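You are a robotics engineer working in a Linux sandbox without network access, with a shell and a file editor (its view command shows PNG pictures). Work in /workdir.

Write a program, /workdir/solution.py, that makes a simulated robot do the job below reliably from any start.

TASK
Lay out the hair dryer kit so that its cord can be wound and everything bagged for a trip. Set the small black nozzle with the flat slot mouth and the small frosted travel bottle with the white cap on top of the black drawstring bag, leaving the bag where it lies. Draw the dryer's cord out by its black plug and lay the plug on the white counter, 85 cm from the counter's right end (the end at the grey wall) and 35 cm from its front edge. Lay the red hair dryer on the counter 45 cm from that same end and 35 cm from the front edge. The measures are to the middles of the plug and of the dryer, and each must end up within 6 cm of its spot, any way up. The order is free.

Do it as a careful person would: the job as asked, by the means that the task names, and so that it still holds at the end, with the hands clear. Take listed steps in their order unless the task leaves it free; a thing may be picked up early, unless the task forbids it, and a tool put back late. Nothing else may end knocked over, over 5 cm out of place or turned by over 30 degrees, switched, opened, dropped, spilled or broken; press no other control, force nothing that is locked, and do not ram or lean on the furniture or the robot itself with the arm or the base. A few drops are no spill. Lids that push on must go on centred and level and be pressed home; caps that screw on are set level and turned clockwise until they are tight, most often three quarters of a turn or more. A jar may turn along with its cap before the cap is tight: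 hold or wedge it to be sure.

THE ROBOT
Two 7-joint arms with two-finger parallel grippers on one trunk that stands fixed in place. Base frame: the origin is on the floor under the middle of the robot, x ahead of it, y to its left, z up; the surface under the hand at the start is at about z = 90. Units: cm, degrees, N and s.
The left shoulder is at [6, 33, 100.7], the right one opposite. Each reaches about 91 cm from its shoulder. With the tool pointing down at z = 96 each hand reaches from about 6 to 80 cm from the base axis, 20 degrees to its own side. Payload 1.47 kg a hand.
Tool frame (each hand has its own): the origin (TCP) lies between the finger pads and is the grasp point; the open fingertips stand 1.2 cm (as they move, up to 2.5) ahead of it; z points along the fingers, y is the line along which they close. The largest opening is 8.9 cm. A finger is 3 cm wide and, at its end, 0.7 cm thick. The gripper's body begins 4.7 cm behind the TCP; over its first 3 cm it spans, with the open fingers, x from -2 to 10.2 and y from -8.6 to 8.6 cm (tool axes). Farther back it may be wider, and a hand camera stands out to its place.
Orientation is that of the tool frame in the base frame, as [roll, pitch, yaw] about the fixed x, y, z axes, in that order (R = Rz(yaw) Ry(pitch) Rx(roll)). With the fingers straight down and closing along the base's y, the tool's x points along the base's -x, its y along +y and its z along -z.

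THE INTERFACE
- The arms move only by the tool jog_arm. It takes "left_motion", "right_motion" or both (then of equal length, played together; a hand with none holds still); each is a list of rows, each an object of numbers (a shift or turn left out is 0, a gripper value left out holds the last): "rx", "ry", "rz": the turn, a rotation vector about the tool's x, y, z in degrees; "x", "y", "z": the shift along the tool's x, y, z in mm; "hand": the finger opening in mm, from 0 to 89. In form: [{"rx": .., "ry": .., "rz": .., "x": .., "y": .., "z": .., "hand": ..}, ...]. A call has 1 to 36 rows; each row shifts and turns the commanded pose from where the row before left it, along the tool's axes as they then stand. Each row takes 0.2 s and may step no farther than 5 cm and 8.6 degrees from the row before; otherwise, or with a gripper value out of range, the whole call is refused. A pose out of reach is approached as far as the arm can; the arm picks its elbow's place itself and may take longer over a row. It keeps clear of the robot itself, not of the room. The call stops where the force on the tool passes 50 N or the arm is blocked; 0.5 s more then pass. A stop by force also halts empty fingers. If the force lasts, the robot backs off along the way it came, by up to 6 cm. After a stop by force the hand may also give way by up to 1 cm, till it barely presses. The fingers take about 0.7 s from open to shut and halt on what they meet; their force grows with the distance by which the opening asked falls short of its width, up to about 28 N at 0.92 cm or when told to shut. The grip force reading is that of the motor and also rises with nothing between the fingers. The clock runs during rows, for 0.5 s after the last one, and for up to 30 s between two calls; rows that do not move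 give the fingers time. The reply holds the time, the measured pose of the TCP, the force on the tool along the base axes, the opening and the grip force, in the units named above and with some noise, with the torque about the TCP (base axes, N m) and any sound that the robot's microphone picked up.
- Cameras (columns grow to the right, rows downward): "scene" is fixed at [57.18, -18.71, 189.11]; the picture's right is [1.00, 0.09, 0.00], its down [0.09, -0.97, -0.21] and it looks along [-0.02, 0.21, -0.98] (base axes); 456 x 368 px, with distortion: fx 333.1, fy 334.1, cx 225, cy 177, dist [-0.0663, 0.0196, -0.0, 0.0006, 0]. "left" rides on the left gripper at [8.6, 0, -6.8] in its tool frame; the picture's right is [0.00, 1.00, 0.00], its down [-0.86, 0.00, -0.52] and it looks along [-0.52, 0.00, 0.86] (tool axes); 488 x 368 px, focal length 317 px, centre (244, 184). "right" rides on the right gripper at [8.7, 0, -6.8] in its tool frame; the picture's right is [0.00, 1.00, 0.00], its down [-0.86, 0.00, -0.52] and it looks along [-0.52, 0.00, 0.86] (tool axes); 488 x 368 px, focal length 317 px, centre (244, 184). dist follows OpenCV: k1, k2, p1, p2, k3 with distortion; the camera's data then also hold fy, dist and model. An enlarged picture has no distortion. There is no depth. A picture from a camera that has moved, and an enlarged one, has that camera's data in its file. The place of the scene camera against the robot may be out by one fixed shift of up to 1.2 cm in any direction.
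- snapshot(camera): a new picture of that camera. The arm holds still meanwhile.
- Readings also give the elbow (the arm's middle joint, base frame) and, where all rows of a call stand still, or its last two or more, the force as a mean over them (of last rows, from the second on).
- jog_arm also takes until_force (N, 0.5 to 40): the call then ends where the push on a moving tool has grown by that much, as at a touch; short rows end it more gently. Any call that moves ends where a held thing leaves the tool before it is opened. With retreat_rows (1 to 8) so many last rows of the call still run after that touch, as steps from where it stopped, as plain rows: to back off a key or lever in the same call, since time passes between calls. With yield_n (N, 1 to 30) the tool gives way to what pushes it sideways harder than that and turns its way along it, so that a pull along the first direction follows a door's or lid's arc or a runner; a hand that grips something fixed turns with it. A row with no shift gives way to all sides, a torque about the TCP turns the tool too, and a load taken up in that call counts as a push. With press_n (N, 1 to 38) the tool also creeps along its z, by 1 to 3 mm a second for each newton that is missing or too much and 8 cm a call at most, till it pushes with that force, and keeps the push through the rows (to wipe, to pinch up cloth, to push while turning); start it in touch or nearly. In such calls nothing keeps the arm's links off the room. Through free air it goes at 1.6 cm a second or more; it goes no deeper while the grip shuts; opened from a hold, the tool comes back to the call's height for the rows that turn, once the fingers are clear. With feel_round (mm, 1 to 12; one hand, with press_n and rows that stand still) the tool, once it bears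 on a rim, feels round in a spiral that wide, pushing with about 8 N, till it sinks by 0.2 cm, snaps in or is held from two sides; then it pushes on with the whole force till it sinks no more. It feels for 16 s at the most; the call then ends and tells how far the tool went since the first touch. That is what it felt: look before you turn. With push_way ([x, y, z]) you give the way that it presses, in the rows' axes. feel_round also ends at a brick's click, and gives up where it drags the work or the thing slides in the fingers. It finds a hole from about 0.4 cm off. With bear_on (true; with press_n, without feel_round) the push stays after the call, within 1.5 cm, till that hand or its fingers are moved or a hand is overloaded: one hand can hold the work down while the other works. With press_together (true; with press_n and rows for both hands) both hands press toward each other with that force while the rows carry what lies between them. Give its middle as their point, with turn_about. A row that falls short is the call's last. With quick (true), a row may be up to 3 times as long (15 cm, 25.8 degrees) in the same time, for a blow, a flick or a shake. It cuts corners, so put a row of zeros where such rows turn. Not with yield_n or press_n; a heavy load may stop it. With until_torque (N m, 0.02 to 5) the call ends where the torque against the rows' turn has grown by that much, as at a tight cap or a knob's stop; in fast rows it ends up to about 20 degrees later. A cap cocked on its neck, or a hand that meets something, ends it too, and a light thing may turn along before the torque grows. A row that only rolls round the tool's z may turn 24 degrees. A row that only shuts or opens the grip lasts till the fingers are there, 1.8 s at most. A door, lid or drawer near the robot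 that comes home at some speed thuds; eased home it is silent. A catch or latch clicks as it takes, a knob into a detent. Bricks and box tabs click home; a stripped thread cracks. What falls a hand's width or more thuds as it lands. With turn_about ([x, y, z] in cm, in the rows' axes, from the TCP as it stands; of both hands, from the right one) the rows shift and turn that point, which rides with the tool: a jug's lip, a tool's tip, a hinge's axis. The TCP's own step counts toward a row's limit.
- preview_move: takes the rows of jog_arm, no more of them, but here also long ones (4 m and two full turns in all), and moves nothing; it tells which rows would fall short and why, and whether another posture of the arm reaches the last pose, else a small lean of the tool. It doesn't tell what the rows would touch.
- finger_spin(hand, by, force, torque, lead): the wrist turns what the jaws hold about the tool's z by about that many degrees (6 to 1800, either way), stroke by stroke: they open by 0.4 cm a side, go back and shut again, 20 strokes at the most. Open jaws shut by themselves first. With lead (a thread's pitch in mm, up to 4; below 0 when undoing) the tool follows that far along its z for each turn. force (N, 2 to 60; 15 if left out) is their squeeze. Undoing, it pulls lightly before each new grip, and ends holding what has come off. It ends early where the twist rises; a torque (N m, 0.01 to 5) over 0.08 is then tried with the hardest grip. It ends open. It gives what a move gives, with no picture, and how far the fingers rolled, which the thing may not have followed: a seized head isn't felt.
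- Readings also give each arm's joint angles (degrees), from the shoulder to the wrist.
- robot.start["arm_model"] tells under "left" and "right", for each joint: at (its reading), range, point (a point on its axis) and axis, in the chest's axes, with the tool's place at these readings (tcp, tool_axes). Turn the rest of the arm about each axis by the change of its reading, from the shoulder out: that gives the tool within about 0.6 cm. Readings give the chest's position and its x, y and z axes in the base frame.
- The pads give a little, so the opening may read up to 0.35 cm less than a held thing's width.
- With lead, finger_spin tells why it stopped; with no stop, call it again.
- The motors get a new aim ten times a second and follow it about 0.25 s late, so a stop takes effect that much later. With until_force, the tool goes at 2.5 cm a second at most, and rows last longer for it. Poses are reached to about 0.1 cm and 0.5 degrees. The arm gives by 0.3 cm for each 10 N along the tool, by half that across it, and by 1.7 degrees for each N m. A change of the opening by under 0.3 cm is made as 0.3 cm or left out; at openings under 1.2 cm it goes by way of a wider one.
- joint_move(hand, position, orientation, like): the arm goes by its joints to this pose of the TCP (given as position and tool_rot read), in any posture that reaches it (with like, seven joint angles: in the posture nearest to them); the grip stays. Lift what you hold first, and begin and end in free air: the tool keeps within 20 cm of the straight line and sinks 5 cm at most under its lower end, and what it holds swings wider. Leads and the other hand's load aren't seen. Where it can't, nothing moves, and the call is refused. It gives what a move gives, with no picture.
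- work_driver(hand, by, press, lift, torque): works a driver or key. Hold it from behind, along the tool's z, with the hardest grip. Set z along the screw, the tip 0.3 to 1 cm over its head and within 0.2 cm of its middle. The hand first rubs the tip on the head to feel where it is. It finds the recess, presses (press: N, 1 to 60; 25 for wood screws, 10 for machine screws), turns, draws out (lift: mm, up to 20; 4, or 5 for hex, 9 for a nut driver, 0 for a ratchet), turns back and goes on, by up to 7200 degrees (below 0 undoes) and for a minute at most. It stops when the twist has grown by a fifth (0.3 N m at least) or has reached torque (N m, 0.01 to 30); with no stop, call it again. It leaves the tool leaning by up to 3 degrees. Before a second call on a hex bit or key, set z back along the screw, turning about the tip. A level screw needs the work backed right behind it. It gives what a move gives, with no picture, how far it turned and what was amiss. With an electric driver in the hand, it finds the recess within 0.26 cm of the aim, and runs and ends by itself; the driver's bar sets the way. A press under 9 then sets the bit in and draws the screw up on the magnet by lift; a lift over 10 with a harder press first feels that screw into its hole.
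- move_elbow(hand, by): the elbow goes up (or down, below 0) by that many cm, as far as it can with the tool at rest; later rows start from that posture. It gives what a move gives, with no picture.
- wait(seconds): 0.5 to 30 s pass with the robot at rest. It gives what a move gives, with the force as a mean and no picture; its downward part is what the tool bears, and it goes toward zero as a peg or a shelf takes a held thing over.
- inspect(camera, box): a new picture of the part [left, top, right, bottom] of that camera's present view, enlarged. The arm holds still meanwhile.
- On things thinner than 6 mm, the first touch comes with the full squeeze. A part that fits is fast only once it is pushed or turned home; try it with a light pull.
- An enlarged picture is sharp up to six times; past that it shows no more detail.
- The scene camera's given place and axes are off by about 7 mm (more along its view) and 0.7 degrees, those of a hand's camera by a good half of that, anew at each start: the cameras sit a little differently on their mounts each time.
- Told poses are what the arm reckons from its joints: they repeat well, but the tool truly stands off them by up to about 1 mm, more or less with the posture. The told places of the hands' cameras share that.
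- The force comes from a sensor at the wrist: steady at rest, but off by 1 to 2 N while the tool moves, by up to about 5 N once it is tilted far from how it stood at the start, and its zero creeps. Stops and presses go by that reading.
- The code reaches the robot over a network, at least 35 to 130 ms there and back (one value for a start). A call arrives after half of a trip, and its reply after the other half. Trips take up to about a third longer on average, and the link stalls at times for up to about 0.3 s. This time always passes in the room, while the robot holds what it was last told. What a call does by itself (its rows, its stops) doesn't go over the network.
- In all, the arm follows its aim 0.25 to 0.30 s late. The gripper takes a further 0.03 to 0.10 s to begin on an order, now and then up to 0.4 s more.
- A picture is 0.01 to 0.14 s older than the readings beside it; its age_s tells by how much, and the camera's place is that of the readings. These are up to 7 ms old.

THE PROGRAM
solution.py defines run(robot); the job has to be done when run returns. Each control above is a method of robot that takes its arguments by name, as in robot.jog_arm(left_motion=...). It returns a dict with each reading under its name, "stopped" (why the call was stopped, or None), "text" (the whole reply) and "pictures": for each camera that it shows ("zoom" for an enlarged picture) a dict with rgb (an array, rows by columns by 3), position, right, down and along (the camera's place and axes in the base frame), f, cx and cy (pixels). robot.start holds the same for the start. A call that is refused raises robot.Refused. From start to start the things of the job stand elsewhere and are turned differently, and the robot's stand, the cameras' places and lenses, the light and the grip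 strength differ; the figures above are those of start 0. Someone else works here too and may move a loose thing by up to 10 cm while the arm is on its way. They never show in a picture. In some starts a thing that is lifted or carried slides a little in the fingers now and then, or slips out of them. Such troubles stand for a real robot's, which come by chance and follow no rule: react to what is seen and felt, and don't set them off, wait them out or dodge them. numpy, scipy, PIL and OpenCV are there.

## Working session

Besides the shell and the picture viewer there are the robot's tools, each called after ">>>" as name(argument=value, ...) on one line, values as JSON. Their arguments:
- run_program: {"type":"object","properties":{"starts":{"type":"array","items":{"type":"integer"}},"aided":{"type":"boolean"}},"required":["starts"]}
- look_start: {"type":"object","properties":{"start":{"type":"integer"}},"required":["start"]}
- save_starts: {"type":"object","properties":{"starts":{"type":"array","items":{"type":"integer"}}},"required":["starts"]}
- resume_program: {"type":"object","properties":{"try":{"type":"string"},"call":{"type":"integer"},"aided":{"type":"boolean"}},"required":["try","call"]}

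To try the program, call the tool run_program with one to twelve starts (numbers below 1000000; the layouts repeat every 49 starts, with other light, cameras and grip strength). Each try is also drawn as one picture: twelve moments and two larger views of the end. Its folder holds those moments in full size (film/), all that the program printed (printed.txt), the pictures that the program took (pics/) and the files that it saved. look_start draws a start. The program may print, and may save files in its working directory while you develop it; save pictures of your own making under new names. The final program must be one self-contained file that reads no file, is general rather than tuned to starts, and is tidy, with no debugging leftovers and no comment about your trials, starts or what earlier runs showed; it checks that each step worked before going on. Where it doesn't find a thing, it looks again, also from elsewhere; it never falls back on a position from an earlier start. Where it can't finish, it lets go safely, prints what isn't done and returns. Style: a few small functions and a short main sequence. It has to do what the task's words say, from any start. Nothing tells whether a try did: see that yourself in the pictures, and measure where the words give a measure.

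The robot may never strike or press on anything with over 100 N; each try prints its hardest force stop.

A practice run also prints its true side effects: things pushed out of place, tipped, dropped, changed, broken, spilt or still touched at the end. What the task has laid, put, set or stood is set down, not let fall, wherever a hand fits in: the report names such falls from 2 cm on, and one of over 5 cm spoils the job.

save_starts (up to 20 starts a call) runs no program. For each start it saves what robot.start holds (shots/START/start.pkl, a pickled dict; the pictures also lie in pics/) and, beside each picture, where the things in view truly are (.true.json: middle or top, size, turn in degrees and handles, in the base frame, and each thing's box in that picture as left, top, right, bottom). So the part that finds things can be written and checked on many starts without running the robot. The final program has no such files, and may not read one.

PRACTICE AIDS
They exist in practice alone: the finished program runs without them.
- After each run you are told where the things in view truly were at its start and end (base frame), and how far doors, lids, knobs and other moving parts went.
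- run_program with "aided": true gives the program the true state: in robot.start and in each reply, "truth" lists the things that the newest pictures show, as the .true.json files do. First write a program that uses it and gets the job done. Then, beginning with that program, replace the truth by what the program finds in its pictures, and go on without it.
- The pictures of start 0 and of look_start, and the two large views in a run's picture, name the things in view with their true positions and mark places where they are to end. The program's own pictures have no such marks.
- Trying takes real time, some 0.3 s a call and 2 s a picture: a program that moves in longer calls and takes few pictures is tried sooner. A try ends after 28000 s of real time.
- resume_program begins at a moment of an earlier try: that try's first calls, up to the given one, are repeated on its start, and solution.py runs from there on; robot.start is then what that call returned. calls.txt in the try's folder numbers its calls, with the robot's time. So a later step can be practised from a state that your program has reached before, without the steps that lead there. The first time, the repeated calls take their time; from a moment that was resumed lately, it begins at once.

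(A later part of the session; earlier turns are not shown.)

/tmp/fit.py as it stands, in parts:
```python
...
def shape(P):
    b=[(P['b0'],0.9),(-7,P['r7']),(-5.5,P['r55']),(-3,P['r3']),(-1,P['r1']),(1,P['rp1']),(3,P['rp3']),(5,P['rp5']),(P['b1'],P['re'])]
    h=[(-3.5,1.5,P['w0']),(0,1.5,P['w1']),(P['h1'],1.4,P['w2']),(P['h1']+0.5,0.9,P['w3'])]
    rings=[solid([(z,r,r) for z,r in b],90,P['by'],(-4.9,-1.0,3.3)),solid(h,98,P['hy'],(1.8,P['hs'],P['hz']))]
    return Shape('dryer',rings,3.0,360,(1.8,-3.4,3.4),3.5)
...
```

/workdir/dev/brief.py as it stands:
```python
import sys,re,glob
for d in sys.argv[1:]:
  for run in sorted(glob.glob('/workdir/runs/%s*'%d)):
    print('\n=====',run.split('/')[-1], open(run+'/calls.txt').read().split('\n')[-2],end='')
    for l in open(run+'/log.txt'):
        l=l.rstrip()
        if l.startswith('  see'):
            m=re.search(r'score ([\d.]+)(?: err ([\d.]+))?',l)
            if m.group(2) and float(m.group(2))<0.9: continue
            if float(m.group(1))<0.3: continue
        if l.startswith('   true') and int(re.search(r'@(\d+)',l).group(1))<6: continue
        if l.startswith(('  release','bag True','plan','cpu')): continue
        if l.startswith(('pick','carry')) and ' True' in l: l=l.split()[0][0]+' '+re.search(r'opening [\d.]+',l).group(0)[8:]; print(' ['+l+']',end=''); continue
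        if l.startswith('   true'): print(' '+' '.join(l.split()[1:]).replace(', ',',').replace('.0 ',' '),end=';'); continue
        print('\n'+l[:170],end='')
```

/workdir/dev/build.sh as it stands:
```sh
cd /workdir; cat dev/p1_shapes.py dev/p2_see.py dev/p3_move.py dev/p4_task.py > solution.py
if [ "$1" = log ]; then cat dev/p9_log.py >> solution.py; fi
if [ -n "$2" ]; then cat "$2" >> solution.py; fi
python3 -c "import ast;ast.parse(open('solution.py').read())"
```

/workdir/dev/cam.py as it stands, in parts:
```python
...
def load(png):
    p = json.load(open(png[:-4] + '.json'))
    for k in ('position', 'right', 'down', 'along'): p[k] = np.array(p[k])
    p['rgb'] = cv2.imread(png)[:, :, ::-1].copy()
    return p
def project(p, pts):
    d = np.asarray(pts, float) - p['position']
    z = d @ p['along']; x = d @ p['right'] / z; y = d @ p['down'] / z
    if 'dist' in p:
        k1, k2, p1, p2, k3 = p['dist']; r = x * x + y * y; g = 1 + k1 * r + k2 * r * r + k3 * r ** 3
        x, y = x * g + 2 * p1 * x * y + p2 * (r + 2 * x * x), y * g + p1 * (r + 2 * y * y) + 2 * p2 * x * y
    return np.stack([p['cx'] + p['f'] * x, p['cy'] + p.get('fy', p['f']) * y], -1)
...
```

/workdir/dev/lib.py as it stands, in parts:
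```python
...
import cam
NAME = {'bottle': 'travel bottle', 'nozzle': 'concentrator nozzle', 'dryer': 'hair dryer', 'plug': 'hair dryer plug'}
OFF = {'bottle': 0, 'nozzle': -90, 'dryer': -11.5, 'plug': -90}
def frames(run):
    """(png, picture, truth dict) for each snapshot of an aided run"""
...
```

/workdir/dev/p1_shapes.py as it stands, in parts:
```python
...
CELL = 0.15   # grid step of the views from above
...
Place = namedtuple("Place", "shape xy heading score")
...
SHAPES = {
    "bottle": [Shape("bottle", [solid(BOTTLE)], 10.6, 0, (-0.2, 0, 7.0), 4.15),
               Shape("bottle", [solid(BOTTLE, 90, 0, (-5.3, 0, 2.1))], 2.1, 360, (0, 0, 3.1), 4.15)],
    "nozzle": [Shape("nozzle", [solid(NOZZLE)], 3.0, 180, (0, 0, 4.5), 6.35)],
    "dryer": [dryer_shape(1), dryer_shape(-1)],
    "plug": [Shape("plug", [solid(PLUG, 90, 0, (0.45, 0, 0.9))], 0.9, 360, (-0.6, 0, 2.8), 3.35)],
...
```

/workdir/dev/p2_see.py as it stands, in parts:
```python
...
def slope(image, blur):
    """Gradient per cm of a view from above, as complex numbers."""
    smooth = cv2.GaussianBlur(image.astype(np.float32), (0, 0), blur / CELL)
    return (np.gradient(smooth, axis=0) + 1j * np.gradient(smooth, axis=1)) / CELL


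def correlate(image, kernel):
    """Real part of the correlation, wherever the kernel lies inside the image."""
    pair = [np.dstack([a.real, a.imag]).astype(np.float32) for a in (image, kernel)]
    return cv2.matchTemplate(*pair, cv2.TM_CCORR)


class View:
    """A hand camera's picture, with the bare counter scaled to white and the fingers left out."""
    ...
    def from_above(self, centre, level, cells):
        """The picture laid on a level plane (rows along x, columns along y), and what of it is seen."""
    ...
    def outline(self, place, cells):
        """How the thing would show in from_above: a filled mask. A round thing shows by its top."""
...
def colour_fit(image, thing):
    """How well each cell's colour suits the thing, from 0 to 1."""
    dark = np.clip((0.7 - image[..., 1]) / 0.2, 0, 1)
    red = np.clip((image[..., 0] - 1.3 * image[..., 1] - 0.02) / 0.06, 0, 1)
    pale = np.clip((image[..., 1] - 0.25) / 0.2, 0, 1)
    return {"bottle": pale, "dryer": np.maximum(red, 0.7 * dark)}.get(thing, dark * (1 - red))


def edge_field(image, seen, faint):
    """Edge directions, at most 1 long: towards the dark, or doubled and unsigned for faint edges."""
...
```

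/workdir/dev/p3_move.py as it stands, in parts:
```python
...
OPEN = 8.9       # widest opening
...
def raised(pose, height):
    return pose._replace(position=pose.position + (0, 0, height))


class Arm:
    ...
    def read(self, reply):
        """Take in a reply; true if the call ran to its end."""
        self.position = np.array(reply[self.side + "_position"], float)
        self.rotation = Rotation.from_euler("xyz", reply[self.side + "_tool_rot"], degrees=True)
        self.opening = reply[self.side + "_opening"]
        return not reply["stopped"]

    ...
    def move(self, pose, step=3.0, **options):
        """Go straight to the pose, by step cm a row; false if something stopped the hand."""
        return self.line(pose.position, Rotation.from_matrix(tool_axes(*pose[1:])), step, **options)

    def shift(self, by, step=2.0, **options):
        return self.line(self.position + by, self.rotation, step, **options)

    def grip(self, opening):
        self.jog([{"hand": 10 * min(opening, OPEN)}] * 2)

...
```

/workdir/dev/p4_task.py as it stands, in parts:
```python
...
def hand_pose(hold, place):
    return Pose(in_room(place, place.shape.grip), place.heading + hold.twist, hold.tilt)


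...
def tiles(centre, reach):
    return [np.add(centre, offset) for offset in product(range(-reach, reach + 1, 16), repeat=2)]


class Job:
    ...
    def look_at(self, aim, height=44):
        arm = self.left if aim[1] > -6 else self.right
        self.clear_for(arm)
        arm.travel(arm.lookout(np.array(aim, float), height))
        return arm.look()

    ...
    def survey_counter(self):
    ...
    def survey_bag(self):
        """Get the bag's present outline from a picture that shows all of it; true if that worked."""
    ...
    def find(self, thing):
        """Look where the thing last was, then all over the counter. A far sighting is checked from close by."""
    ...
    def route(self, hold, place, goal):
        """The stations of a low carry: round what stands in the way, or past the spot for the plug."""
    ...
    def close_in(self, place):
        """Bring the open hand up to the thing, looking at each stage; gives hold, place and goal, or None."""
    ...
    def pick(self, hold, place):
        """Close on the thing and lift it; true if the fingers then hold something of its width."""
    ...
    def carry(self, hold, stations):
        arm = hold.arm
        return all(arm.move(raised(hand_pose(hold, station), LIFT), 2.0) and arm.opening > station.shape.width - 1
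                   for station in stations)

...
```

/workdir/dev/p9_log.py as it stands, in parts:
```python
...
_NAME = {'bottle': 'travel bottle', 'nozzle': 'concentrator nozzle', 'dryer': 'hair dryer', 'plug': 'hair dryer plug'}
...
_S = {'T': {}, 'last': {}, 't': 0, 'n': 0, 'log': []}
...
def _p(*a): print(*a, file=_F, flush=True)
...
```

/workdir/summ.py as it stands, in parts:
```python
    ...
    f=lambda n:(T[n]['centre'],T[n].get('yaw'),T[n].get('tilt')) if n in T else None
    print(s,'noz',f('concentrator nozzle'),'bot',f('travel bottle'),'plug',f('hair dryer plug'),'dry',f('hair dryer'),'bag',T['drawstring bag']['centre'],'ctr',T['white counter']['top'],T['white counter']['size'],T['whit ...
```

```bash
cd /workdir; python3 dev/brief.py 015
```

```text
===== 015_start10 173 243.8 s joint_move
counter [15.3, -60.0] 0.0
  see @28 h43 n9 bottle  0 [32.9, 19.0] -6 score 0.51 err 1.0 dh 0 [p 4.16] [c 4.16] @46 bottle [77.3,-0.4,97.6] 3 0; @54 bottle [77.3,-0.4,95.3] 3 0; [p 6.33] [c 6.33] @77 nozzle [70.4,-0.3,95.2] -92 0; @84 nozzle [70.5,-0.3,93.0] -92 1;
  see @87 h32 n1 nozzle  0 [67.6, 3.9] 3 score 0.39 err 5.1 dh 5 [p 3.56] [c 3.56] @106 dryer [50.3,-15.0,94.6] 117 98; @106 plug [26.1,3.2,90.9] 127 93; @114 dryer [50.3,-15.1,92.3] 117 98;
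  see @117 h44 n9 plug  0 [42.3, -4.5] 219 score 0.58 err 18.0 dh -178
  see @119 h44 n9 plug  0 [54.1, -10.2] 117 score 0.57 err 31.0 dh 80
  see @121 h44 n9 plug  0 [69.4, -11.2] 276 score 0.40 err 45.7 dh -121 [p 3.35] [c 3.35] @141 plug [50.2,25.0,93.3] 62 94; @149 plug [50.5,25.4,90.9] 58 93;
  see @161 h31 n1 nozzle  0 [69.2, -5.5] 9 score 0.44 err 5.4 dh 11
mount {-33: [-0.03, -0.38, 0.0], 15: [0.19, -0.03, 0.01]}
===== 015_start11 183 264.2 s joint_move
counter [15.4, -55.2] 0.0
  see @32 h44 n9 bottle  1 [63.4, 2.9] 288 score 0.33 err 5.9 dh -76
  see @34 h44 n9 bottle  1 [34.9, 3.5] 177 score 0.38 err 27.2 dh 173
  see @36 h44 n9 bottle  1 [62.0, 11.9] 102 score 0.30 err 14.5 dh 98 [p 4.16] [c 4.16] @55 bottle [77.7,4.6,97.7] 4 1; @62 bottle [77.7,4.5,95.3] 4 0; [p 6.33] [c 6.33] @86 nozzle [71.2,4.1,95.4] 94 3; @94 nozzle [71.2,4.0,93.1] 94 3;
  see @97 h32 n1 nozzle  0 [69.7, -1.5] 6 score 0.47 err 5.7 dh 2 [p 3.56] [c 3.56] @116 dryer [50.4,-10.0,94.7] 117 98; @116 plug [26.1,8.4,90.9] 124 93; @124 dryer [51.1,-10.3,92.2] 122 98; @124 plug [25.6,9.2,90.9] 121 93;
  see @127 h43 n9 plug  0 [41.3, 0.2] 204 score 0.56 err 18.1 dh 173
  see @129 h43 n9 plug  0 [54.8, -5.6] 120 score 0.56 err 32.8 dh 89
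  see @131 h43 n9 plug  0 [55.1, -5.6] 114 score 0.38 err 33.0 dh 83 [p 3.36] [c 3.36] @151 plug [50.0,29.9,93.4] 62 92; @159 plug [50.2,30.4,90.9] 58 93;
  see @171 h32 n1 nozzle  0 [69.7, -1.5] 0 score 0.45 err 5.7 dh -4
mount {-17: [0.06, 0.12, 0.41], 13: [-0.43, 0.05, -0.24]}
===== 015_start12 181 242.2 s joint_move
counter [15.2, -54.8] 0.0
  see @28 h43 n9 bottle  1 [61.6, 6.6] 99 score 0.30 err 30.8 dh -85
  see @30 h43 n9 bottle  1 [34.4, 3.6] 180 score 0.41 err 35.0 dh -4
  see @33 h31 n1 bottle  1 [35.4, 3.5] 165 score 0.37 err 34.7 dh -19 [p 4.05] [c 4.05] @53 bottle [77.3,4.1,97.5] -177 0; @60 bottle [77.2,4.1,95.3] -177 0; [p 6.31] [c 6.31] @84 nozzle [70.2,4.1,95.2] 98 1; @92 nozzle [70.1,4.1,93.0] 98 2;
  see @95 h31 n1 nozzle  0 [68.9, -1.0] 6 score 0.44 err 5.3 dh -2 [p 3.56] [c 3.56] @114 dryer [50.3,-10.1,94.6] 117 98; @114 plug [26.0,8.4,90.9] 124 93; @122 dryer [51.2,-11.0,92.2] 122 98; @122 plug [25.6,9.2,90.9] 120 93;
  see @125 h44 n9 plug  0 [41.3, 0.3] 207 score 0.58 err 18.0 dh 177
  see @127 h44 n9 plug  0 [67.9, 7.8] 261 score 0.60 err 42.3 dh -129
  see @129 h44 n9 plug  0 [55.2, -6.1] 117 score 0.43 err 33.4 dh 87 [p 3.36] [c 3.36] @149 plug [50.0,30.2,93.3] 62 93; @157 plug [50.1,30.2,90.9] 61 93;
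  see @169 h31 n1 nozzle  0 [68.9, -1.6] 9 score 0.44 err 5.9 dh 1
mount {-12: [0.24, -0.15, -0.1], 17: [-0.33, -0.05, 0.13]}
===== 015_start13 177 256.2 s joint_move
counter [20.6, -59.9] 0.5
  see @28 h44 n9 bottle  1 [66.9, 1.9] 99 score 0.32 err 33.7 dh 75 [p 4.15] [c 4.15] @48 bottle [82.5,-0.7,97.7] 5 0; @56 bottle [82.5,-0.8,95.3] 5 1; [p 6.33] [c 6.33] @80 nozzle [75.3,-0.8,95.3] 104 0; @88 nozzle [75.2,-0.8,93.0] 104 2;
  see @91 h32 n1 nozzle  0 [73.9, -6.0] 3 score 0.48 err 5.4 dh -11 [p 3.55] [c 3.55] @110 dryer [55.4,-14.9,94.6] 118 99; @110 plug [31.1,3.1,90.8] 127 93; @118 dryer [55.4,-15.0,92.3] 118 98;
  see @121 h43 n9 plug  0 [47.2, -4.3] 216 score 0.59 err 17.7 dh 179
  see @123 h43 n9 plug  0 [73.2, 2.9] 261 score 0.55 err 42.1 dh -136
  see @125 h43 n9 plug  0 [75.1, -12.4] 294 score 0.41 err 46.6 dh -103 [p 3.35] [c 3.35] @145 plug [54.9,25.4,93.3] 65 98; @153 plug [55.0,26.0,90.9] 59 93;
  see @165 h32 n1 nozzle  0 [77.6, -1.0] 144 score 0.47 err 2.4 dh -50
mount {-17: [-0.16, -0.36, 0.58], 14: [-0.14, 0.08, -0.87]}
===== 015_start14 221 300.9 s joint_move
counter [15.3, -55.0] 0.5 [p 4.22] [c 4.14] @49 bottle [77.6,4.6,97.8] -71 1; @56 bottle [77.6,4.6,95.3] -71 0; [p 6.33] [c 6.33] @79 nozzle [70.7,4.6,95.2] -94 1; @86 nozzle [70.6,4.7,93.0] -94 1;
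  see @89 h32 n1 nozzle  0 [68.7, 3.5] 18 score 0.47 err 2.3 dh 22 [p 3.55] [c 3.55] @108 dryer [49.9,-9.9,94.6] 117 98; @108 plug [25.6,8.7,90.9] 124 93; @116 dryer [50.1,-9.0,92.2] 115 98;
  see @119 h43 n9 plug  0 [42.8, 3.7] 108 score 0.61 err 18.1 dh 70
  see @123 h32 n1 plug  0 [43.0, 3.6] 111 score 0.63 err 18.3 dh 73
  see @127 h22 n1 plug  0 [42.1, 4.0] 99 score 0.68 err 17.3 dh 61
  see @129 h16 n1 plug  0 [42.2, 4.2] 102 score 0.70 err 17.4 dh 64
!! short @132 left [42.3, 3.6, 92.8] 102 0 by 0.6 cm 0.4 deg {'until_force': 5}
pick @133 plug False opening 0.37 [42.4, 3.6, 93.7]
!! stop @134 stopped in row 3 (left hand): the held thing left the tool; the commanded pose is now the measured one @139 plug [25.0,9.1,90.8] 126 93;
  see @139 h32 n1 plug  0 [37.6, -0.5] 24 score 0.64 err 15.8 dh -12
  see @143 h22 n1 plug  0 [37.6, -0.2] 24 score 0.62 err 15.6 dh -12
  see @145 h16 n1 plug  0 [37.7, -0.2] 24 score 0.59 err 15.7 dh -12
  see @149 h32 n1 plug  0 [37.3, -0.6] 24 score 0.65 err 15.6 dh -12
  see @153 h22 n1 plug  0 [37.6, -0.2] 24 score 0.63 err 15.6 dh -12
  see @155 h16 n1 plug  0 [37.7, -0.2] 24 score 0.61 err 15.7 dh -12
pick @159 plug False opening 1.15 [37.1, -0.4, 92.8]
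  see @167 h32 n1 plug  0 [36.1, -1.7] 33 score 0.59 err 15.7 dh -3 [p 3.37] [c 3.37] @189 plug [49.6,30.3,93.4] 63 93; @197 plug [49.6,30.3,90.9] 63 92;
  see @209 h31 n1 nozzle  0 [69.3, -1.3] 6 score 0.45 err 6.2 dh 10
mount {-11: [-0.3, 0.26, 0.13], 21: [0.16, -0.01, -0.18]}
===== 015_start15 244 314.9 s joint_move
counter [15.2, -59.6] 0.0 [p 4.1] [c 4.1] @45 bottle [77.8,-0.6,97.8] 109 0; @52 bottle [77.8,-0.6,95.3] 109 0; [p 6.32]
!! stop @73 stopped in row 9 (left hand): the held thing left the tool; the commanded pose is now the measured one
carry @73 False [[55.8, 5.3], [71.3, -0.5]] opening 1.76 [55.8, 5.2, 97.2] @74 nozzle [53.4,4.6,92.8] 20 0; @81 nozzle [53.0,5.2,92.8] 2 0; [p 6.32]
!! stop @97 stopped in row 8 (right hand): the held thing left the tool; the commanded pose is now the measured one
!! short @97 right [62.2, 2.4, 97.0] 0 35 by 5.4 cm 52.3 deg {}
carry @97 False [[62.2, 2.4], [71.3, -0.5]] opening 1.95 [57.0, 4.2, 97.4] @98 nozzle [55.6,3.2,92.8] 31 0; [p 6.32]
!! stop @121 stopped in row 6 (left hand): the held thing left the tool; the commanded pose is now the measured one
!! short @121 left [58.5, 1.3, 97.0] 353 35 by 1.7 cm 24.4 deg {}
carry @121 False [[58.5, 1.3], [71.3, -0.5]] opening 2.03 [57.1, 1.8, 97.7] @122 nozzle [57.9,0.9,93.1] 134 6; @129 nozzle [57.5,1.2,92.8] 130 0; [p 6.32] [c 6.32] @147 nozzle [71.2,-0.5,95.3] 93 1; @155 nozzle [71.1,-0.5,93.0] 93 3;
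  see @158 h32 n1 nozzle  0 [69.3, -5.6] 6 score 0.44 err 5.4 dh 3 [p 3.55] [c 3.55] @177 dryer [50.3,-14.6,94.5] 117 98; @177 plug [26.0,3.3,90.9] 126 93; @185 dryer [51.2,-14.8,92.3] 121 98; @185 plug [25.6,4.0,90.9] 123 93;
  see @188 h44 n9 plug  0 [41.0, -4.3] 204 score 0.58 err 17.5 dh 171
  see @190 h44 n9 plug  0 [54.9, -10.6] 120 score 0.56 err 32.7 dh 87
  see @192 h44 n9 plug  0 [55.4, -10.3] 105 score 0.41 err 33.0 dh 72 [p 3.35] [c 3.35] @212 plug [50.2,25.4,93.3] 67 97; @220 plug [50.3,26.0,90.9] 61 93;
  see @232 h32 n1 nozzle  0 [69.3, -5.7] 9 score 0.42 err 5.5 dh 6
mount {-14: [-0.43, 0.01, -0.09], 13: [0.33, -0.2, -0.72]}
===== 015_start8 393 522.1 s joint_move
counter [15.6, -59.9] 0.5
  see @30 h43 n9 bottle  0 [37.0, 5.9] 3 score 0.37 err 1.1 dh 0
  see @40 h43 n9 bottle  1 [75.8, 15.5] 180 score 0.33 err 41.0 dh -148
  see @43 h43 n9 bottle  0 [37.1, 4.8] 3 score 0.54 err 1.0 dh 0
  see @47 h31 n1 bottle  1 [35.7, -0.9] 168 score 0.36 err 6.1 dh -160
  see @50 h43 n9 bottle  1 [10.4, 40.3] 180 score 0.60 err 43.5 dh -148
  see @52 h31 n1 bottle  1 [9.5, 41.5] 231 score 0.39 err 45.0 dh -97
!! refused joint_move it found no way there; nothing moved
!! @54 right hand out of reach, approached as far as the arm can: row 25 (row 25: the arm would meet the other arm; short by 3.0 cm and 2.0 degrees)
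!! short @54 right [4.8, 35.7, 115.0] 411 35 by 9.2 cm 7.8 deg {}
!! @55 right hand out of reach, approached as far as the arm can: row 1 (row 1: the arm would meet the other arm; short by 2.6 cm and 1.0 degrees)
!! short @55 right [4.8, 35.7, 103.7] 411 35 by 15.6 cm 7.9 deg {}
  see @56 h36 n1 bottle  1 [12.2, 47.3] 90 score 0.45 err 48.4 dh 122
!! @58 right hand out of reach, approached as far as the arm can: row 3 (row 3: the arm would meet the other arm; short by 1.2 cm and 0.0 degrees)
!! short @58 right [12.2, 39.9, 103.7] 90 35 by 4.1 cm 0.3 deg {}
  see @59 h28 n1 bottle  1 [12.1, 52.1] 90 score 0.41 err 52.7 dh 122
!! @62 right hand out of reach, approached as far as the arm can: row 5 (row 5: the arm would meet the other arm; short by 0.8 cm and 0.0 degrees)
!! short @62 right [12.1, 43.0, 102.3] 90 45 by 0.9 cm 0.2 deg {}
  see @63 h24 n1 bottle  1 [11.9, 52.1] 273 score 0.47 err 52.8 dh -55
!! @66 right hand out of reach, approached as far as the arm can: row 5 (row 5: the arm would meet the other arm; short by 0.8 cm and 0.0 degrees)
!! short @66 right [12.4, 43.0, 102.3] 93 45 by 0.9 cm 0.2 deg {}
  see @67 h24 n1 bottle  1 [12.2, 52.0] 270 score 0.44 err 52.5 dh -58
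!! @68 right hand out of reach, approached as far as the arm can: row 1 (row 1: the arm would meet the other arm; short by 1.8 cm and 1.0 degrees)
!! short @68 right [12.2, 47.4, 97.7] 90 45 by 7.1 cm 3.0 deg {}
  see @69 h24 n1 bottle  1 [12.2, 52.1] 270 score 0.44 err 52.7 dh -58
!! @71 right hand out of reach, approached as far as the arm can: row 1 (row 1: the arm would meet the other arm; short by 1.6 cm and 1.0 degrees)
!! short @71 right [12.2, 48.3, 97.0] 90 45 by 8.1 cm 3.1 deg {}
!! @72 right hand out of reach, approached as far as the arm can: row 1 (row 1: the arm would meet the other arm; short by 1.0 cm and 0.0 degrees)
!! short @72 right [12.2, 52.1, 93.1] 90 45 by 13.6 cm 3.0 deg {'until_force': 5}
pick @72 bottle False opening 7.08 [12.5, 42.9, 103.2]
!! @73 right hand out of reach, approached as far as the arm can: row 1 (row 1: the arm would meet the other arm; short by 0.4 cm and 0.0 degrees)
!! @75 right hand out of reach, approached as far as the arm can: row 1 (row 1: the arm would meet the other arm; short by 0.5 cm and 0.0 degrees)
!! @76 right hand out of reach, approached as far as the arm can: row 1 (row 1: the arm would meet the other arm; short by 2.7 cm and 0.0 degrees)
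  see @82 h32 n1 bottle  1 [9.2, 58.4] 180 score 0.37 err 59.6 dh -148
  see @84 h43 n9 bottle  1 [9.5, 40.1] 177 score 0.61 err 43.9 dh -151
  see @86 h31 n1 bottle  1 [8.8, 42.2] 231 score 0.35 err 46.0 dh -97
  see @97 h27 n1 bottle  1 [33.8, -0.9] 180 score 0.34 err 6.5 dh -148
  see @112 h43 n9 bottle  0 [36.9, 5.9] -9 score 0.38 err 1.0 dh 0
  see @121 h22 n1 bottle  1 [34.5, 5.1] 180 score 0.35 err 1.6 dh -148
  see @139 h22 n1 bottle  1 [34.0, 5.1] 180 score 0.35 err 2.1 dh -148
  see @149 h27 n1 bottle  1 [34.6, 5.1] 180 score 0.39 err 1.5 dh -148
  see @153 h23 n1 bottle  1 [32.3, -1.1] 186 score 0.33 err 7.3 dh -142
  see @163 h27 n1 bottle  1 [34.7, -0.9] 180 score 0.36 err 6.3 dh -148
  see @175 h22 n1 bottle  1 [34.0, 5.1] 180 score 0.36 err 2.1 dh -148
  see @185 h27 n1 bottle  1 [33.5, -0.9] 183 score 0.34 err 6.6 dh -145 [p 6.33] [c 6.28] @212 nozzle [70.9,-0.1,95.2] 119 2; @220 nozzle [70.9,0.1,93.0] 118 1;
  see @223 h31 n1 nozzle  0 [69.1, -3.9] 3 score 0.50 err 4.4 dh -25 [p 3.55] [c 3.52] @242 bottle [35.2,10.4,95.1] -68 0; @242 dryer [50.2,-14.8,94.6] 117 98; @242 plug [26.6,2.6,90.9] 127 93; @250 dryer [50.2,-14.8,92.4] 118 98;
  see @253 h44 n9 plug  0 [42.4, -4.7] 213 score 0.58 err 17.4 dh 176
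  see @255 h44 n9 plug  0 [53.9, -9.4] 117 score 0.57 err 29.8 dh 80
  see @257 h44 n9 plug  0 [70.0, -11.5] 294 score 0.40 err 45.6 dh -103 [p 3.35] [c 3.35] @277 bottle [51.1,41.5,95.1] 20 0; @277 plug [49.8,25.4,93.4] 63 93; @285 plug [50.0,26.0,90.9] 58 93;
  see @291 h31 n1 bottle  1 [35.3, 2.2] 303 score 0.36 err 42.3 dh -77
  see @294 h43 n9 bottle  0 [35.9, 1.2] -6 score 0.45 err 43.0 dh 0
  see @297 h31 n1 bottle  0 [36.5, -0.1] -6 score 0.38 err 44.1 dh 0
  see @300 h43 n9 bottle  0 [39.7, 2.0] -6 score 0.41 err 41.1 dh 0
  see @303 h31 n1 bottle  1 [35.8, 1.9] 300 score 0.37 err 42.5 dh -80
  see @307 h43 n9 bottle  0 [36.4, -2.7] -6 score 0.42 err 46.6 dh 0
  see @311 h31 n1 bottle  0 [36.7, -1.4] -6 score 0.37 err 45.2 dh 0
  see @315 h44 n9 bottle  0 [45.1, 3.6] -6 score 0.47 err 38.4 dh 0
  see @319 h31 n1 bottle  0 [41.7, 9.2] -3 score 0.36 err 33.7 dh 0
  see @322 h43 n9 bottle  1 [9.7, 40.2] 0 score 0.59 err 41.4 dh -20
  see @324 h31 n1 bottle  1 [8.9, 42.0] 231 score 0.36 err 42.2 dh -149 [p 4.08] [c 4.05] @343 bottle [77.4,-0.1,97.5] -2 2; @350 bottle [77.4,0.0,95.3] -3 0;
  see @359 h31 n1 nozzle  0 [69.4, -4.1] 15 score 0.46 err 4.4 dh -13
  see @381 h31 n1 nozzle  0 [69.2, -3.9] 15 score 0.47 err 4.3 dh -13
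mount {-21: [0.24, -0.28, 0.1], 12: [0.12, 0.22, 0.28]}
===== 015_start9 275 367.2 s joint_move
counter [15.2, -60.0] 0.0 [p 4.15] [c 4.15] @47 bottle [77.5,-0.4,97.5] -127 0; @54 bottle [77.6,-0.3,95.3] -127 0; [p 6.32] [c 6.32] @78 nozzle [70.6,-0.2,95.2] -85 1; @86 nozzle [70.7,-0.2,93.0] -85 1;
  see @89 h31 n1 nozzle  0 [69.1, -5.4] 3 score 0.43 err 5.4 dh -2 [p 3.57] [c 3.57] @108 dryer [50.2,-15.2,94.6] 117 98; @108 plug [26.1,3.1,90.8] 127 93; @116 dryer [51.1,-15.2,92.3] 121 98; @116 plug [25.7,3.9,90.9] 123 93;
  see @119 h44 n9 plug  0 [41.6, -4.5] 207 score 0.61 err 18.0 dh 174
  see @123 h31 n1 plug  0 [41.4, -4.2] 210 score 0.61 err 17.7 dh 177
  see @127 h22 n1 plug  0 [41.0, -4.6] 210 score 0.58 err 17.5 dh 177
  see @131 h31 n1 plug  0 [41.4, -4.2] 210 score 0.64 err 17.7 dh 177
  see @135 h22 n1 plug  0 [41.2, -4.5] 213 score 0.58 err 17.6 dh -180
  see @139 h31 n1 plug  0 [41.4, -4.2] 210 score 0.64 err 17.7 dh 177
  see @143 h22 n1 plug  0 [41.0, -4.5] 213 score 0.57 err 17.4 dh -180
  see @147 h31 n1 plug  0 [41.4, -4.2] 210 score 0.64 err 17.7 dh 177
  see @151 h22 n1 plug  0 [41.2, -4.5] 213 score 0.58 err 17.6 dh -180
  see @155 h31 n1 plug  0 [41.4, -4.2] 210 score 0.62 err 17.7 dh 177
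  see @159 h22 n1 plug  0 [41.1, -4.5] 213 score 0.58 err 17.6 dh -180
  see @163 h31 n1 plug  0 [41.4, -4.2] 210 score 0.64 err 17.7 dh 177
  see @167 h22 n1 plug  0 [41.1, -4.5] 213 score 0.58 err 17.6 dh -180
  see @171 h31 n1 plug  0 [41.4, -4.2] 210 score 0.62 err 17.7 dh 177
  see @175 h22 n1 plug  0 [41.2, -4.5] 210 score 0.59 err 17.6 dh 177
  see @179 h31 n1 plug  0 [41.4, -4.2] 210 score 0.64 err 17.7 dh 177
  see @183 h22 n1 plug  0 [41.2, -4.5] 213 score 0.59 err 17.6 dh -180
  see @187 h31 n1 plug  0 [41.4, -4.2] 210 score 0.65 err 17.7 dh 177
  see @199 h31 n1 nozzle  0 [69.1, -5.4] 3 score 0.43 err 5.4 dh -2
  see @209 h31 n1 plug  0 [41.4, -4.2] 210 score 0.64 err 17.7 dh 177
  see @213 h22 n1 plug  0 [41.0, -4.5] 213 score 0.59 err 17.4 dh -180
  see @217 h31 n1 plug  0 [41.4, -4.2] 210 score 0.65 err 17.7 dh 177
  see @221 h22 n1 plug  0 [41.2, -4.5] 210 score 0.57 err 17.6 dh 177
  see @225 h31 n1 plug  0 [41.4, -4.2] 210 score 0.65 err 17.7 dh 177
  see @229 h22 n1 plug  0 [41.2, -4.5] 213 score 0.59 err 17.6 dh -180
  see @233 h31 n1 plug  0 [41.4, -4.2] 210 score 0.65 err 17.7 dh 177
  see @237 h22 n1 plug  0 [41.2, -4.5] 213 score 0.58 err 17.6 dh -180
  see @241 h31 n1 plug  0 [41.4, -4.2] 210 score 0.60 err 17.7 dh 177
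  see @245 h22 n1 plug  0 [41.1, -4.5] 213 score 0.59 err 17.6 dh -180
  see @249 h31 n1 plug  0 [41.4, -4.2] 210 score 0.64 err 17.7 dh 177
  see @253 h22 n1 plug  0 [41.1, -4.5] 213 score 0.58 err 17.6 dh -180
  see @257 h31 n1 plug  0 [41.4, -4.2] 210 score 0.64 err 17.7 dh 177
  see @261 h22 n1 plug  0 [41.1, -4.5] 213 score 0.57 err 17.6 dh -180
  see @265 h31 n1 plug  0 [41.6, -4.0] 213 score 0.63 err 17.8 dh -180
  see @269 h22 n1 plug  0 [41.1, -4.5] 213 score 0.59 err 17.6 dh -180
  see @273 h31 n1 plug  0 [41.4, -4.2] 210 score 0.65 err 17.7 dh 177
mount {-15: [0.31, -0.67, -0.48], 15: [0.25, 0.1, 0.12]}
```

```bash
cd /workdir; export OMP_NUM_THREADS=1; grep -h "release\|stop" runs/015_start*/log.txt | grep "from 3.5" ; cat > /tmp/a.py <<'EOF'
exec(open('/workdir/dev/lib.py').read())
ims=[]
for s,cs in ((8,(30,43,47,97,121,149)),(11,(28,30,32)),(9,(123,)),(14,(123,139))):
    for f,p,T,c in frames('runs/015_start%d'%s):
        if c in cs:
            im=p['rgb'][:,:,::-1].copy(); t=T.get('travel bottle')
            if t:
                u=cam.project(p,np.array(t['centre'])+(0,0,5.5)); cv2.circle(im,tuple(map(int,u)),45,(0,255,0),1)
            cv2.putText(im,'%d@%d'%(s,c),(4,16),0,.5,(0,255,255)); ims.append(im)
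while len(ims)%3: ims.append(ims[0]*0)
cv2.imwrite('/tmp/m.png',np.vstack([np.hstack(ims[i:i+3]) for i in range(0,len(ims),3)]))
EOF
python3 /tmp/a.py
```

```text
  release at [53.2, -12.0, 93.4] from 3.56
  release at [53.4, -7.2, 95.8] from 3.56
  release at [53.1, -6.9, 95.8] from 3.56
  release at [58.1, -11.6, 93.3] from 3.52
  release at [52.8, -6.7, 95.8] from 3.51
  release at [53.0, -11.6, 95.8] from 3.55
  release at [53.1, -11.7, 93.6] from 3.52
  release at [53.1, -12.1, 95.7] from 3.54
```

View /tmp/m.png

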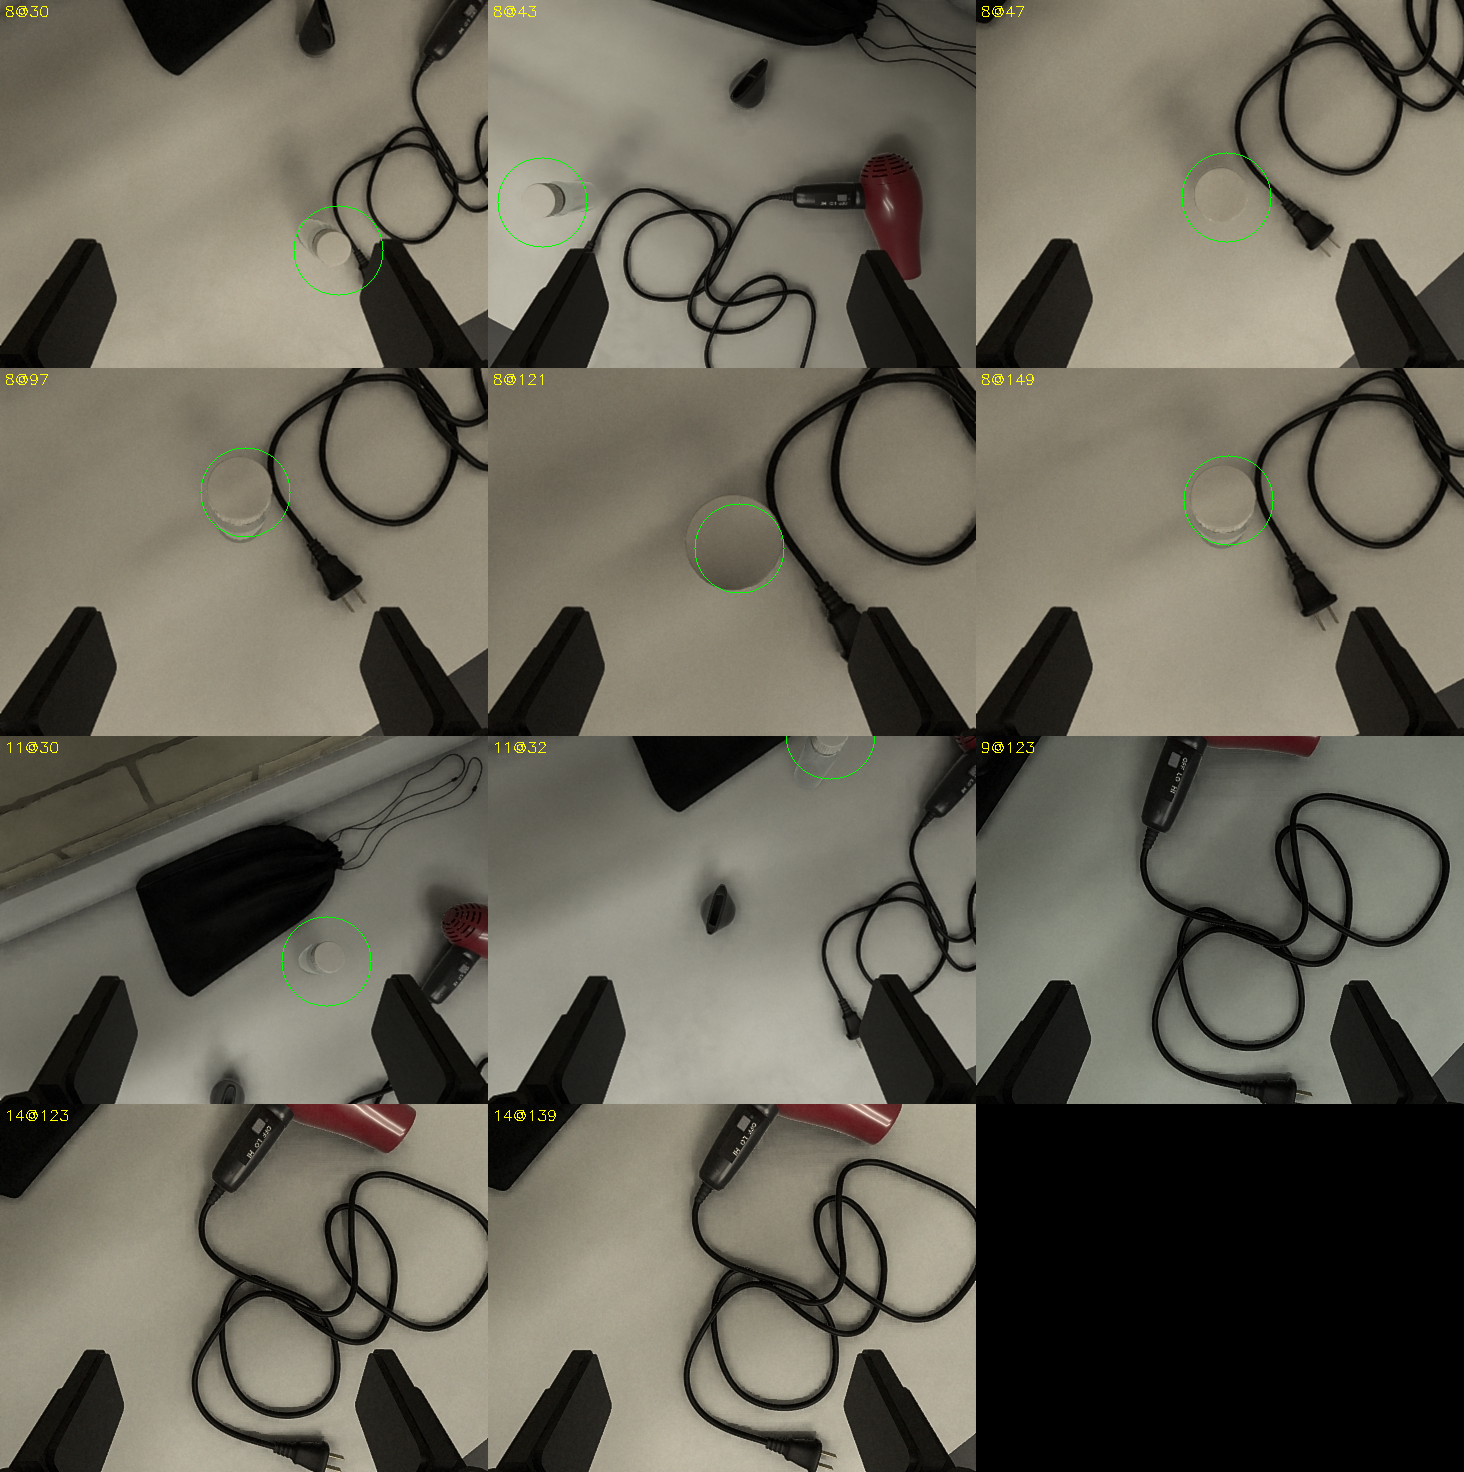

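```bash
cd /workdir; export OMP_NUM_THREADS=1; cat > dev/mkset.py <<'EOF'
exec(open('/workdir/dev/lib.py').read())
import pickle,re
D=[]
for run in sorted(sum([glob.glob('runs/%s*'%a) for a in sys.argv[2:]],[])):
    F=frames(run)
    s=run.split('start')[1]
    v0={sd:View(cam.load(run+'/pics/000_%s.png'%sd)) for sd in('left','right')}
    for sd in ('left','right'):
        G=[f for f in F if sd in os.path.basename(f[0])]
        if not G: continue
        m=[l for l in open(run+'/log.txt') if l.startswith('mount')][0]; m=eval(m[6:])
        d=np.array(m[min(m,key=lambda k:abs(k-v0[sd].eye[1]))])
        for f,p,T,c in G:
            held=any(T.get(n,{}).get('centre',[0,0,0])[2]>z for n,z in(('travel bottle',96.3),('concentrator nozzle',94),('hair dryer',93.3),('hair dryer plug',92.3)))
            if held: continue
            D.append(dict(f=f,run=run,call=c,d=d,T={th:T[n] for th,n in list(NAME.items())+[('bag','drawstring bag')] if n in T}))
pickle.dump(D,open(sys.argv[1],'wb')); print(len(D))
EOF
python3 dev/mkset.py /tmp/set1.pkl 014 015
cat > dev/ev1.py <<'EOF'
exec(open('/workdir/dev/lib.py').read())
import pickle,time
from multiprocessing import Pool
cv2.setNumThreads(1)
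def view_of(e):
    v=View(cam.load(e['f'])); v.eye=v.eye+e['d']@v.axes; return v
def maps(view,shape,centre,reach,headings,faint):
    size = int((max(np.hypot(r[..., 0], r[..., 1]).max() for r in shape.rings) + 2) / CELL)
    cells = int(reach / CELL)
    image, seen = view.from_above(centre, shape.level, cells + size)
    colour = colour_fit(image, shape.thing)
    A=np.zeros((2*cells+1,)*2); B=A.copy()
    if (colour * seen > 0.8).sum() * CELL ** 2 < 4: return A,B
    edges = edge_field(image, seen, faint)
    for heading in headings:
        mask = view.outline(Place(shape, centre, heading, 0), size)
        n=slope(mask,0.13); rim = n ** (2 if faint else 1)
        c=correlate(colour, mask / mask.sum()) ** 2
        tot=0; g=1
        for k in range(4):
            w=np.maximum(0,np.cos(np.angle(n)-np.radians(heading+90*k)))**2
            r=correlate(edges,rim*w); tot=tot+r
            g=g*np.maximum(r/abs(rim*w).sum(),0.03)
        A=np.maximum(A,tot/abs(rim).sum()*c); B=np.maximum(B,g**.25*c)
    return A,B
def one(a):
    e,th,si,faint=a; v=view_of(e); sh=SHAPES[th][si]; h=v.eye[2]-90
    aim=(v.eye+v.axes[2]*(h-sh.level)/-v.axes[2][2])[:2]
    t=e['T'].get(th); true=None
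    if t is not None:
        xy=np.array(t['centre'][:2]); im,seen=v.from_above(xy,sh.level,16)
        if seen.mean()>.97 and si==0:
            A,B=maps(v,sh,xy,0.9,t['yaw']+OFF[th]+np.arange(-4,5,4.) if sh.period else [0],faint); 
            ang=np.degrees(np.arctan2(np.linalg.norm(xy-v.eye[:2]),h-sh.level))
            true=(A.max(),B.max(),ang,t['centre'][2])
    fa=fb=(0,None)
    for c in (tiles(aim,16) if h>38 else [aim]):
        A,B=maps(v,sh,c,8,range(0,sh.period or 1,12),faint)
        g=np.arange(-53,54)*CELL; X,Y=np.meshgrid(c[0]+g,c[1]+g,indexing='ij')
        if t is not None:
            far=np.hypot(X-t['centre'][0],Y-t['centre'][1])>(3 if si==0 else 7); A=A*far; B=B*far
        k=np.unravel_index(A.argmax(),A.shape); fa=max(fa,(A[k],(X[k],Y[k])),key=lambda q:q[0])
        k=np.unravel_index(B.argmax(),B.shape); fb=max(fb,(B[k],(X[k],Y[k])),key=lambda q:q[0])
    return dict(f=e['f'],h=h,true=true,fa=fa,fb=fb)
def pct(x,q): return np.round(np.percentile(x,q),2) if len(x) else None
def report(R,name):
    for lab,S in (('far',[r for r in R if r['h']>38]),('close',[r for r in R if r['h']<=38])):
        T=[r['true'] for r in S if r['true']]
        print(name,lab,len(S),len(T),'| mean: true',pct([t[0] for t in T],[0,5,25,50]),'false',pct([r['fa'][0] for r in S],[50,90,99,100]),'| sect: true',pct([t[1] for t in T],[0,5,25,50]),'false',pct([r['fb'][0] for r in S],[50,90,99,100]),flush=True)
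if __name__=='__main__':
    D=pickle.load(open(sys.argv[1],'rb')); out={}
    with Pool(2) as P:
        for th,si,faint,step in (('bottle',0,True,1),('plug',0,False,3),('bottle',1,True,5),('nozzle',0,False,4)):
            t0=time.time(); R=P.map(one,[(e,th,si,faint) for e in D[::step]],4); out[th,si]=R; report(R,'%s%d'%(th,si)); print(time.time()-t0)
    pickle.dump(out,open('/tmp/ev1.pkl','wb'))
EOF
timeout 570 python3 dev/ev1.py /tmp/set1.pkl
```

```text
695
bottle0 far 350 157 | mean: true [0.37 0.48 0.58 0.61] false [0.33 0.43 0.48 0.53] | sect: true [0.31 0.43 0.51 0.54] false [0.28 0.35 0.41 0.43]
bottle0 close 345 110 | mean: true [0.33 0.35 0.49 0.61] false [0.26 0.43 0.51 0.63] | sect: true [0.28 0.32 0.47 0.59] false [0.17 0.32 0.44 0.61]
30.33492946624756
plug0 far 119 11 | mean: true [0.77 0.77 0.78 0.8 ] false [0.52 0.57 0.65 0.65] | sect: true [0.72 0.72 0.74 0.75] false [0.43 0.51 0.61 0.61]
plug0 close 113 21 | mean: true [0.8  0.8  0.8  0.81] false [0.51 0.63 0.65 0.65] | sect: true [0.75 0.75 0.75 0.76] false [0.41 0.61 0.64 0.64]
203.58687353134155
bottle1 far 83 0 | mean: true None false [0.39 0.48 0.61 0.65] | sect: true None false [0.24 0.41 0.57 0.63]
bottle1 close 56 0 | mean: true None false [0.32 0.39 0.43 0.46] | sect: true None false [0.18 0.26 0.37 0.47]
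188.67929983139038
nozzle0 far 93 42 | mean: true [0.04 0.07 0.12 0.17] false [0.48 0.52 0.58 0.62] | sect: true [0.07 0.09 0.11 0.14] false [0.38 0.44 0.49 0.52]
nozzle0 close 81 21 | mean: true [0.2  0.27 0.72 0.75] false [0.22 0.43 0.47 0.49] | sect: true [0.2  0.25 0.72 0.75] false [0.21 0.4  0.44 0.46]
75.03443574905396
```

```bash
cd /workdir; export OMP_NUM_THREADS=1; cat > dev/showf.py <<'EOF'
exec(open('/workdir/dev/lib.py').read())
import pickle
out=pickle.load(open('/tmp/ev1.pkl','rb')); rows=[]
for key in [eval(a) for a in sys.argv[1:]]:
    R=sorted(out[key],key=lambda r:-r['fb'][0]); ims=[]; sh=SHAPES[key[0]][key[1]]
    for r in R[:32:2]:
        v=View(cam.load(r['f'])); im,seen=v.from_above(r['fb'][1],sh.level,45)
        a=cv2.resize((np.clip(im/1.25,0,1)**.8*255).astype('u1')[:,:,::-1],None,fx=2,fy=2,interpolation=cv2.INTER_CUBIC).copy()
        cv2.drawMarker(a,(91,91),(0,255,0),0,6); cv2.putText(a,'%.2f h%d %s'%(r['fb'][0],r['h'],r['f'].split('start')[1].replace('/pics/',' ')[:7]),(2,12),0,.4,(0,128,255)); ims.append(a)
    rows+= [np.hstack(ims[:8]),np.hstack(ims[8:])]
cv2.imwrite('/tmp/m.png',np.vstack(rows))
EOF
python3 dev/showf.py "'bottle',0" "'plug',0" "'bottle',1"
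```

```text
(no output)
```

View /tmp/m.png

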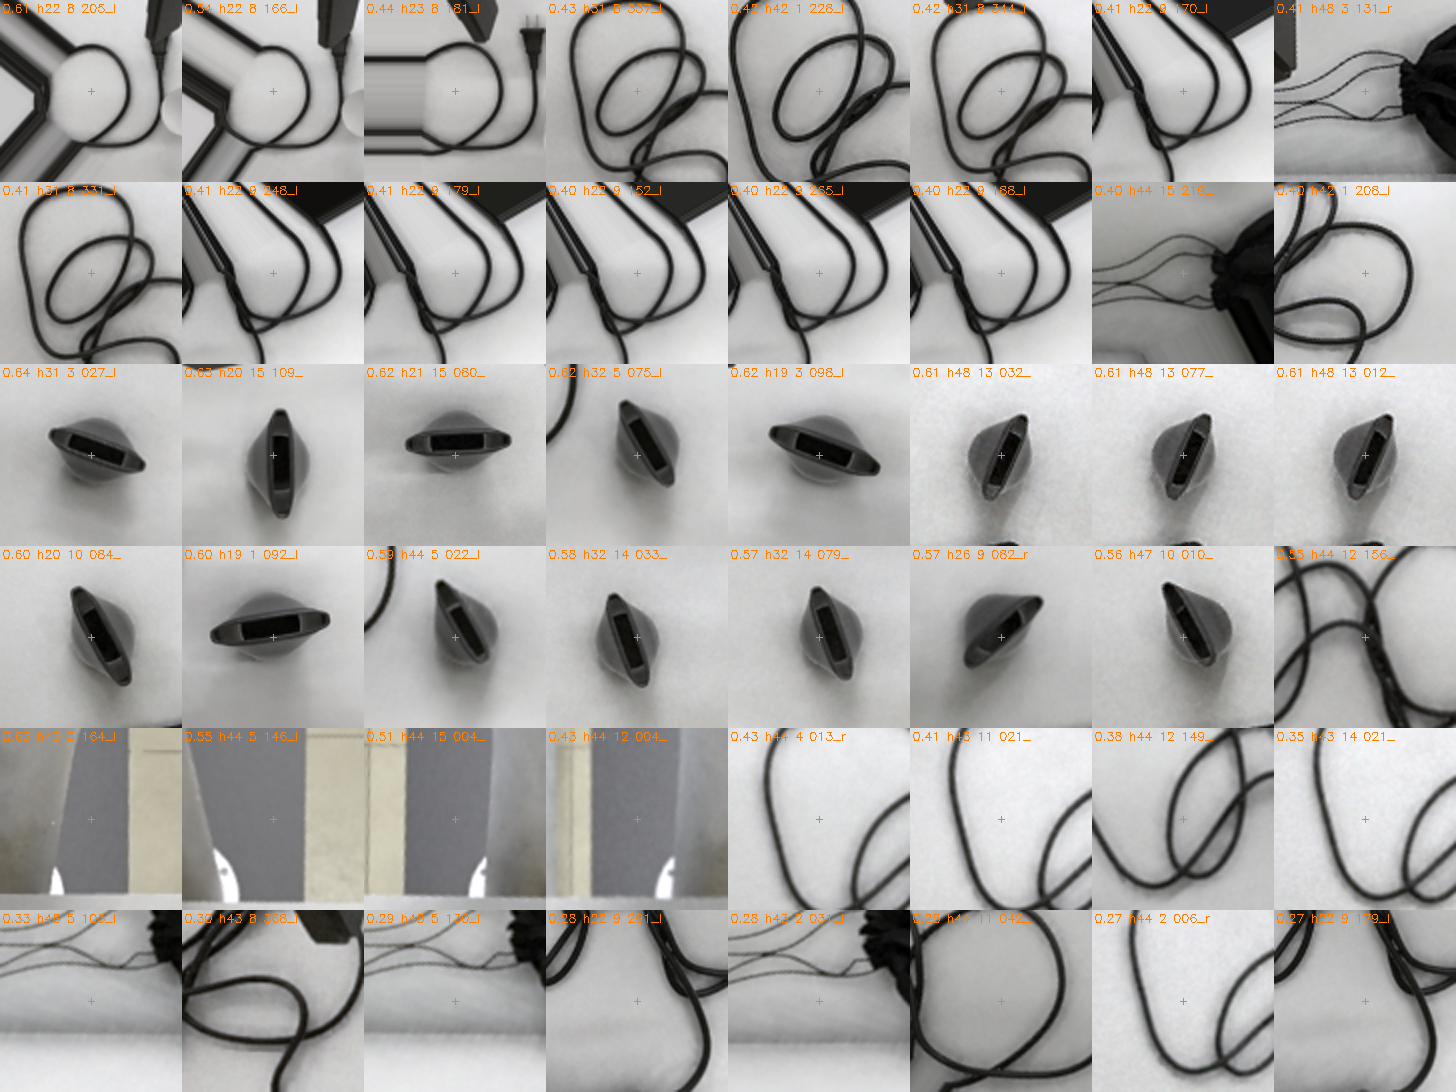

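```bash
cd /workdir; cat > dev/x2.py <<'EOF'

def _run(robot):
    job = Job(robot)
    job.survey_counter(); job.survey_bag()
    job.find("dryer"); job.find("nozzle")
    on_bag = int(robot.start["left_position"][0] * 100) % 2
    for thing in ("bottle", "nozzle"):
        for k in range(3):
            place = job.find(thing)
            ap = place and job.close_in(place)
            if ap: break
        hold, place, goal = ap
        job.pick(hold, place)
        if on_bag:
            job.carry(hold, job.route(hold, place, goal)); place = goal
        pose = raised(hand_pose(hold, place), 1.0)
        hold.arm.move(pose, 1.0)
        pose = pose._replace(tilt=pose.tilt - 50)
        hold.arm.move(pose, 2.0)
        hold.arm.grip(OPEN)
        hold.arm.shift((0, 0, 10))
        job.places.pop(thing, None)
        robot.wait(seconds=3)
        job.look_at(place.xy, 44)
        xy = np.array(_S['T'][_NAME[thing]]['centre'][:2])
        _p('toppled', _S['T'][_NAME[thing]])
        for d in (0, 0), (6, 0), (-3, 6), (-3, -6):
            job.look_at(xy + d, 32)
        job.look_at(xy + (0, 10), 44)
        job.look_at(xy, 22)
EOF
sh dev/build.sh log dev/x2.py
```

```text
(no output)
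```

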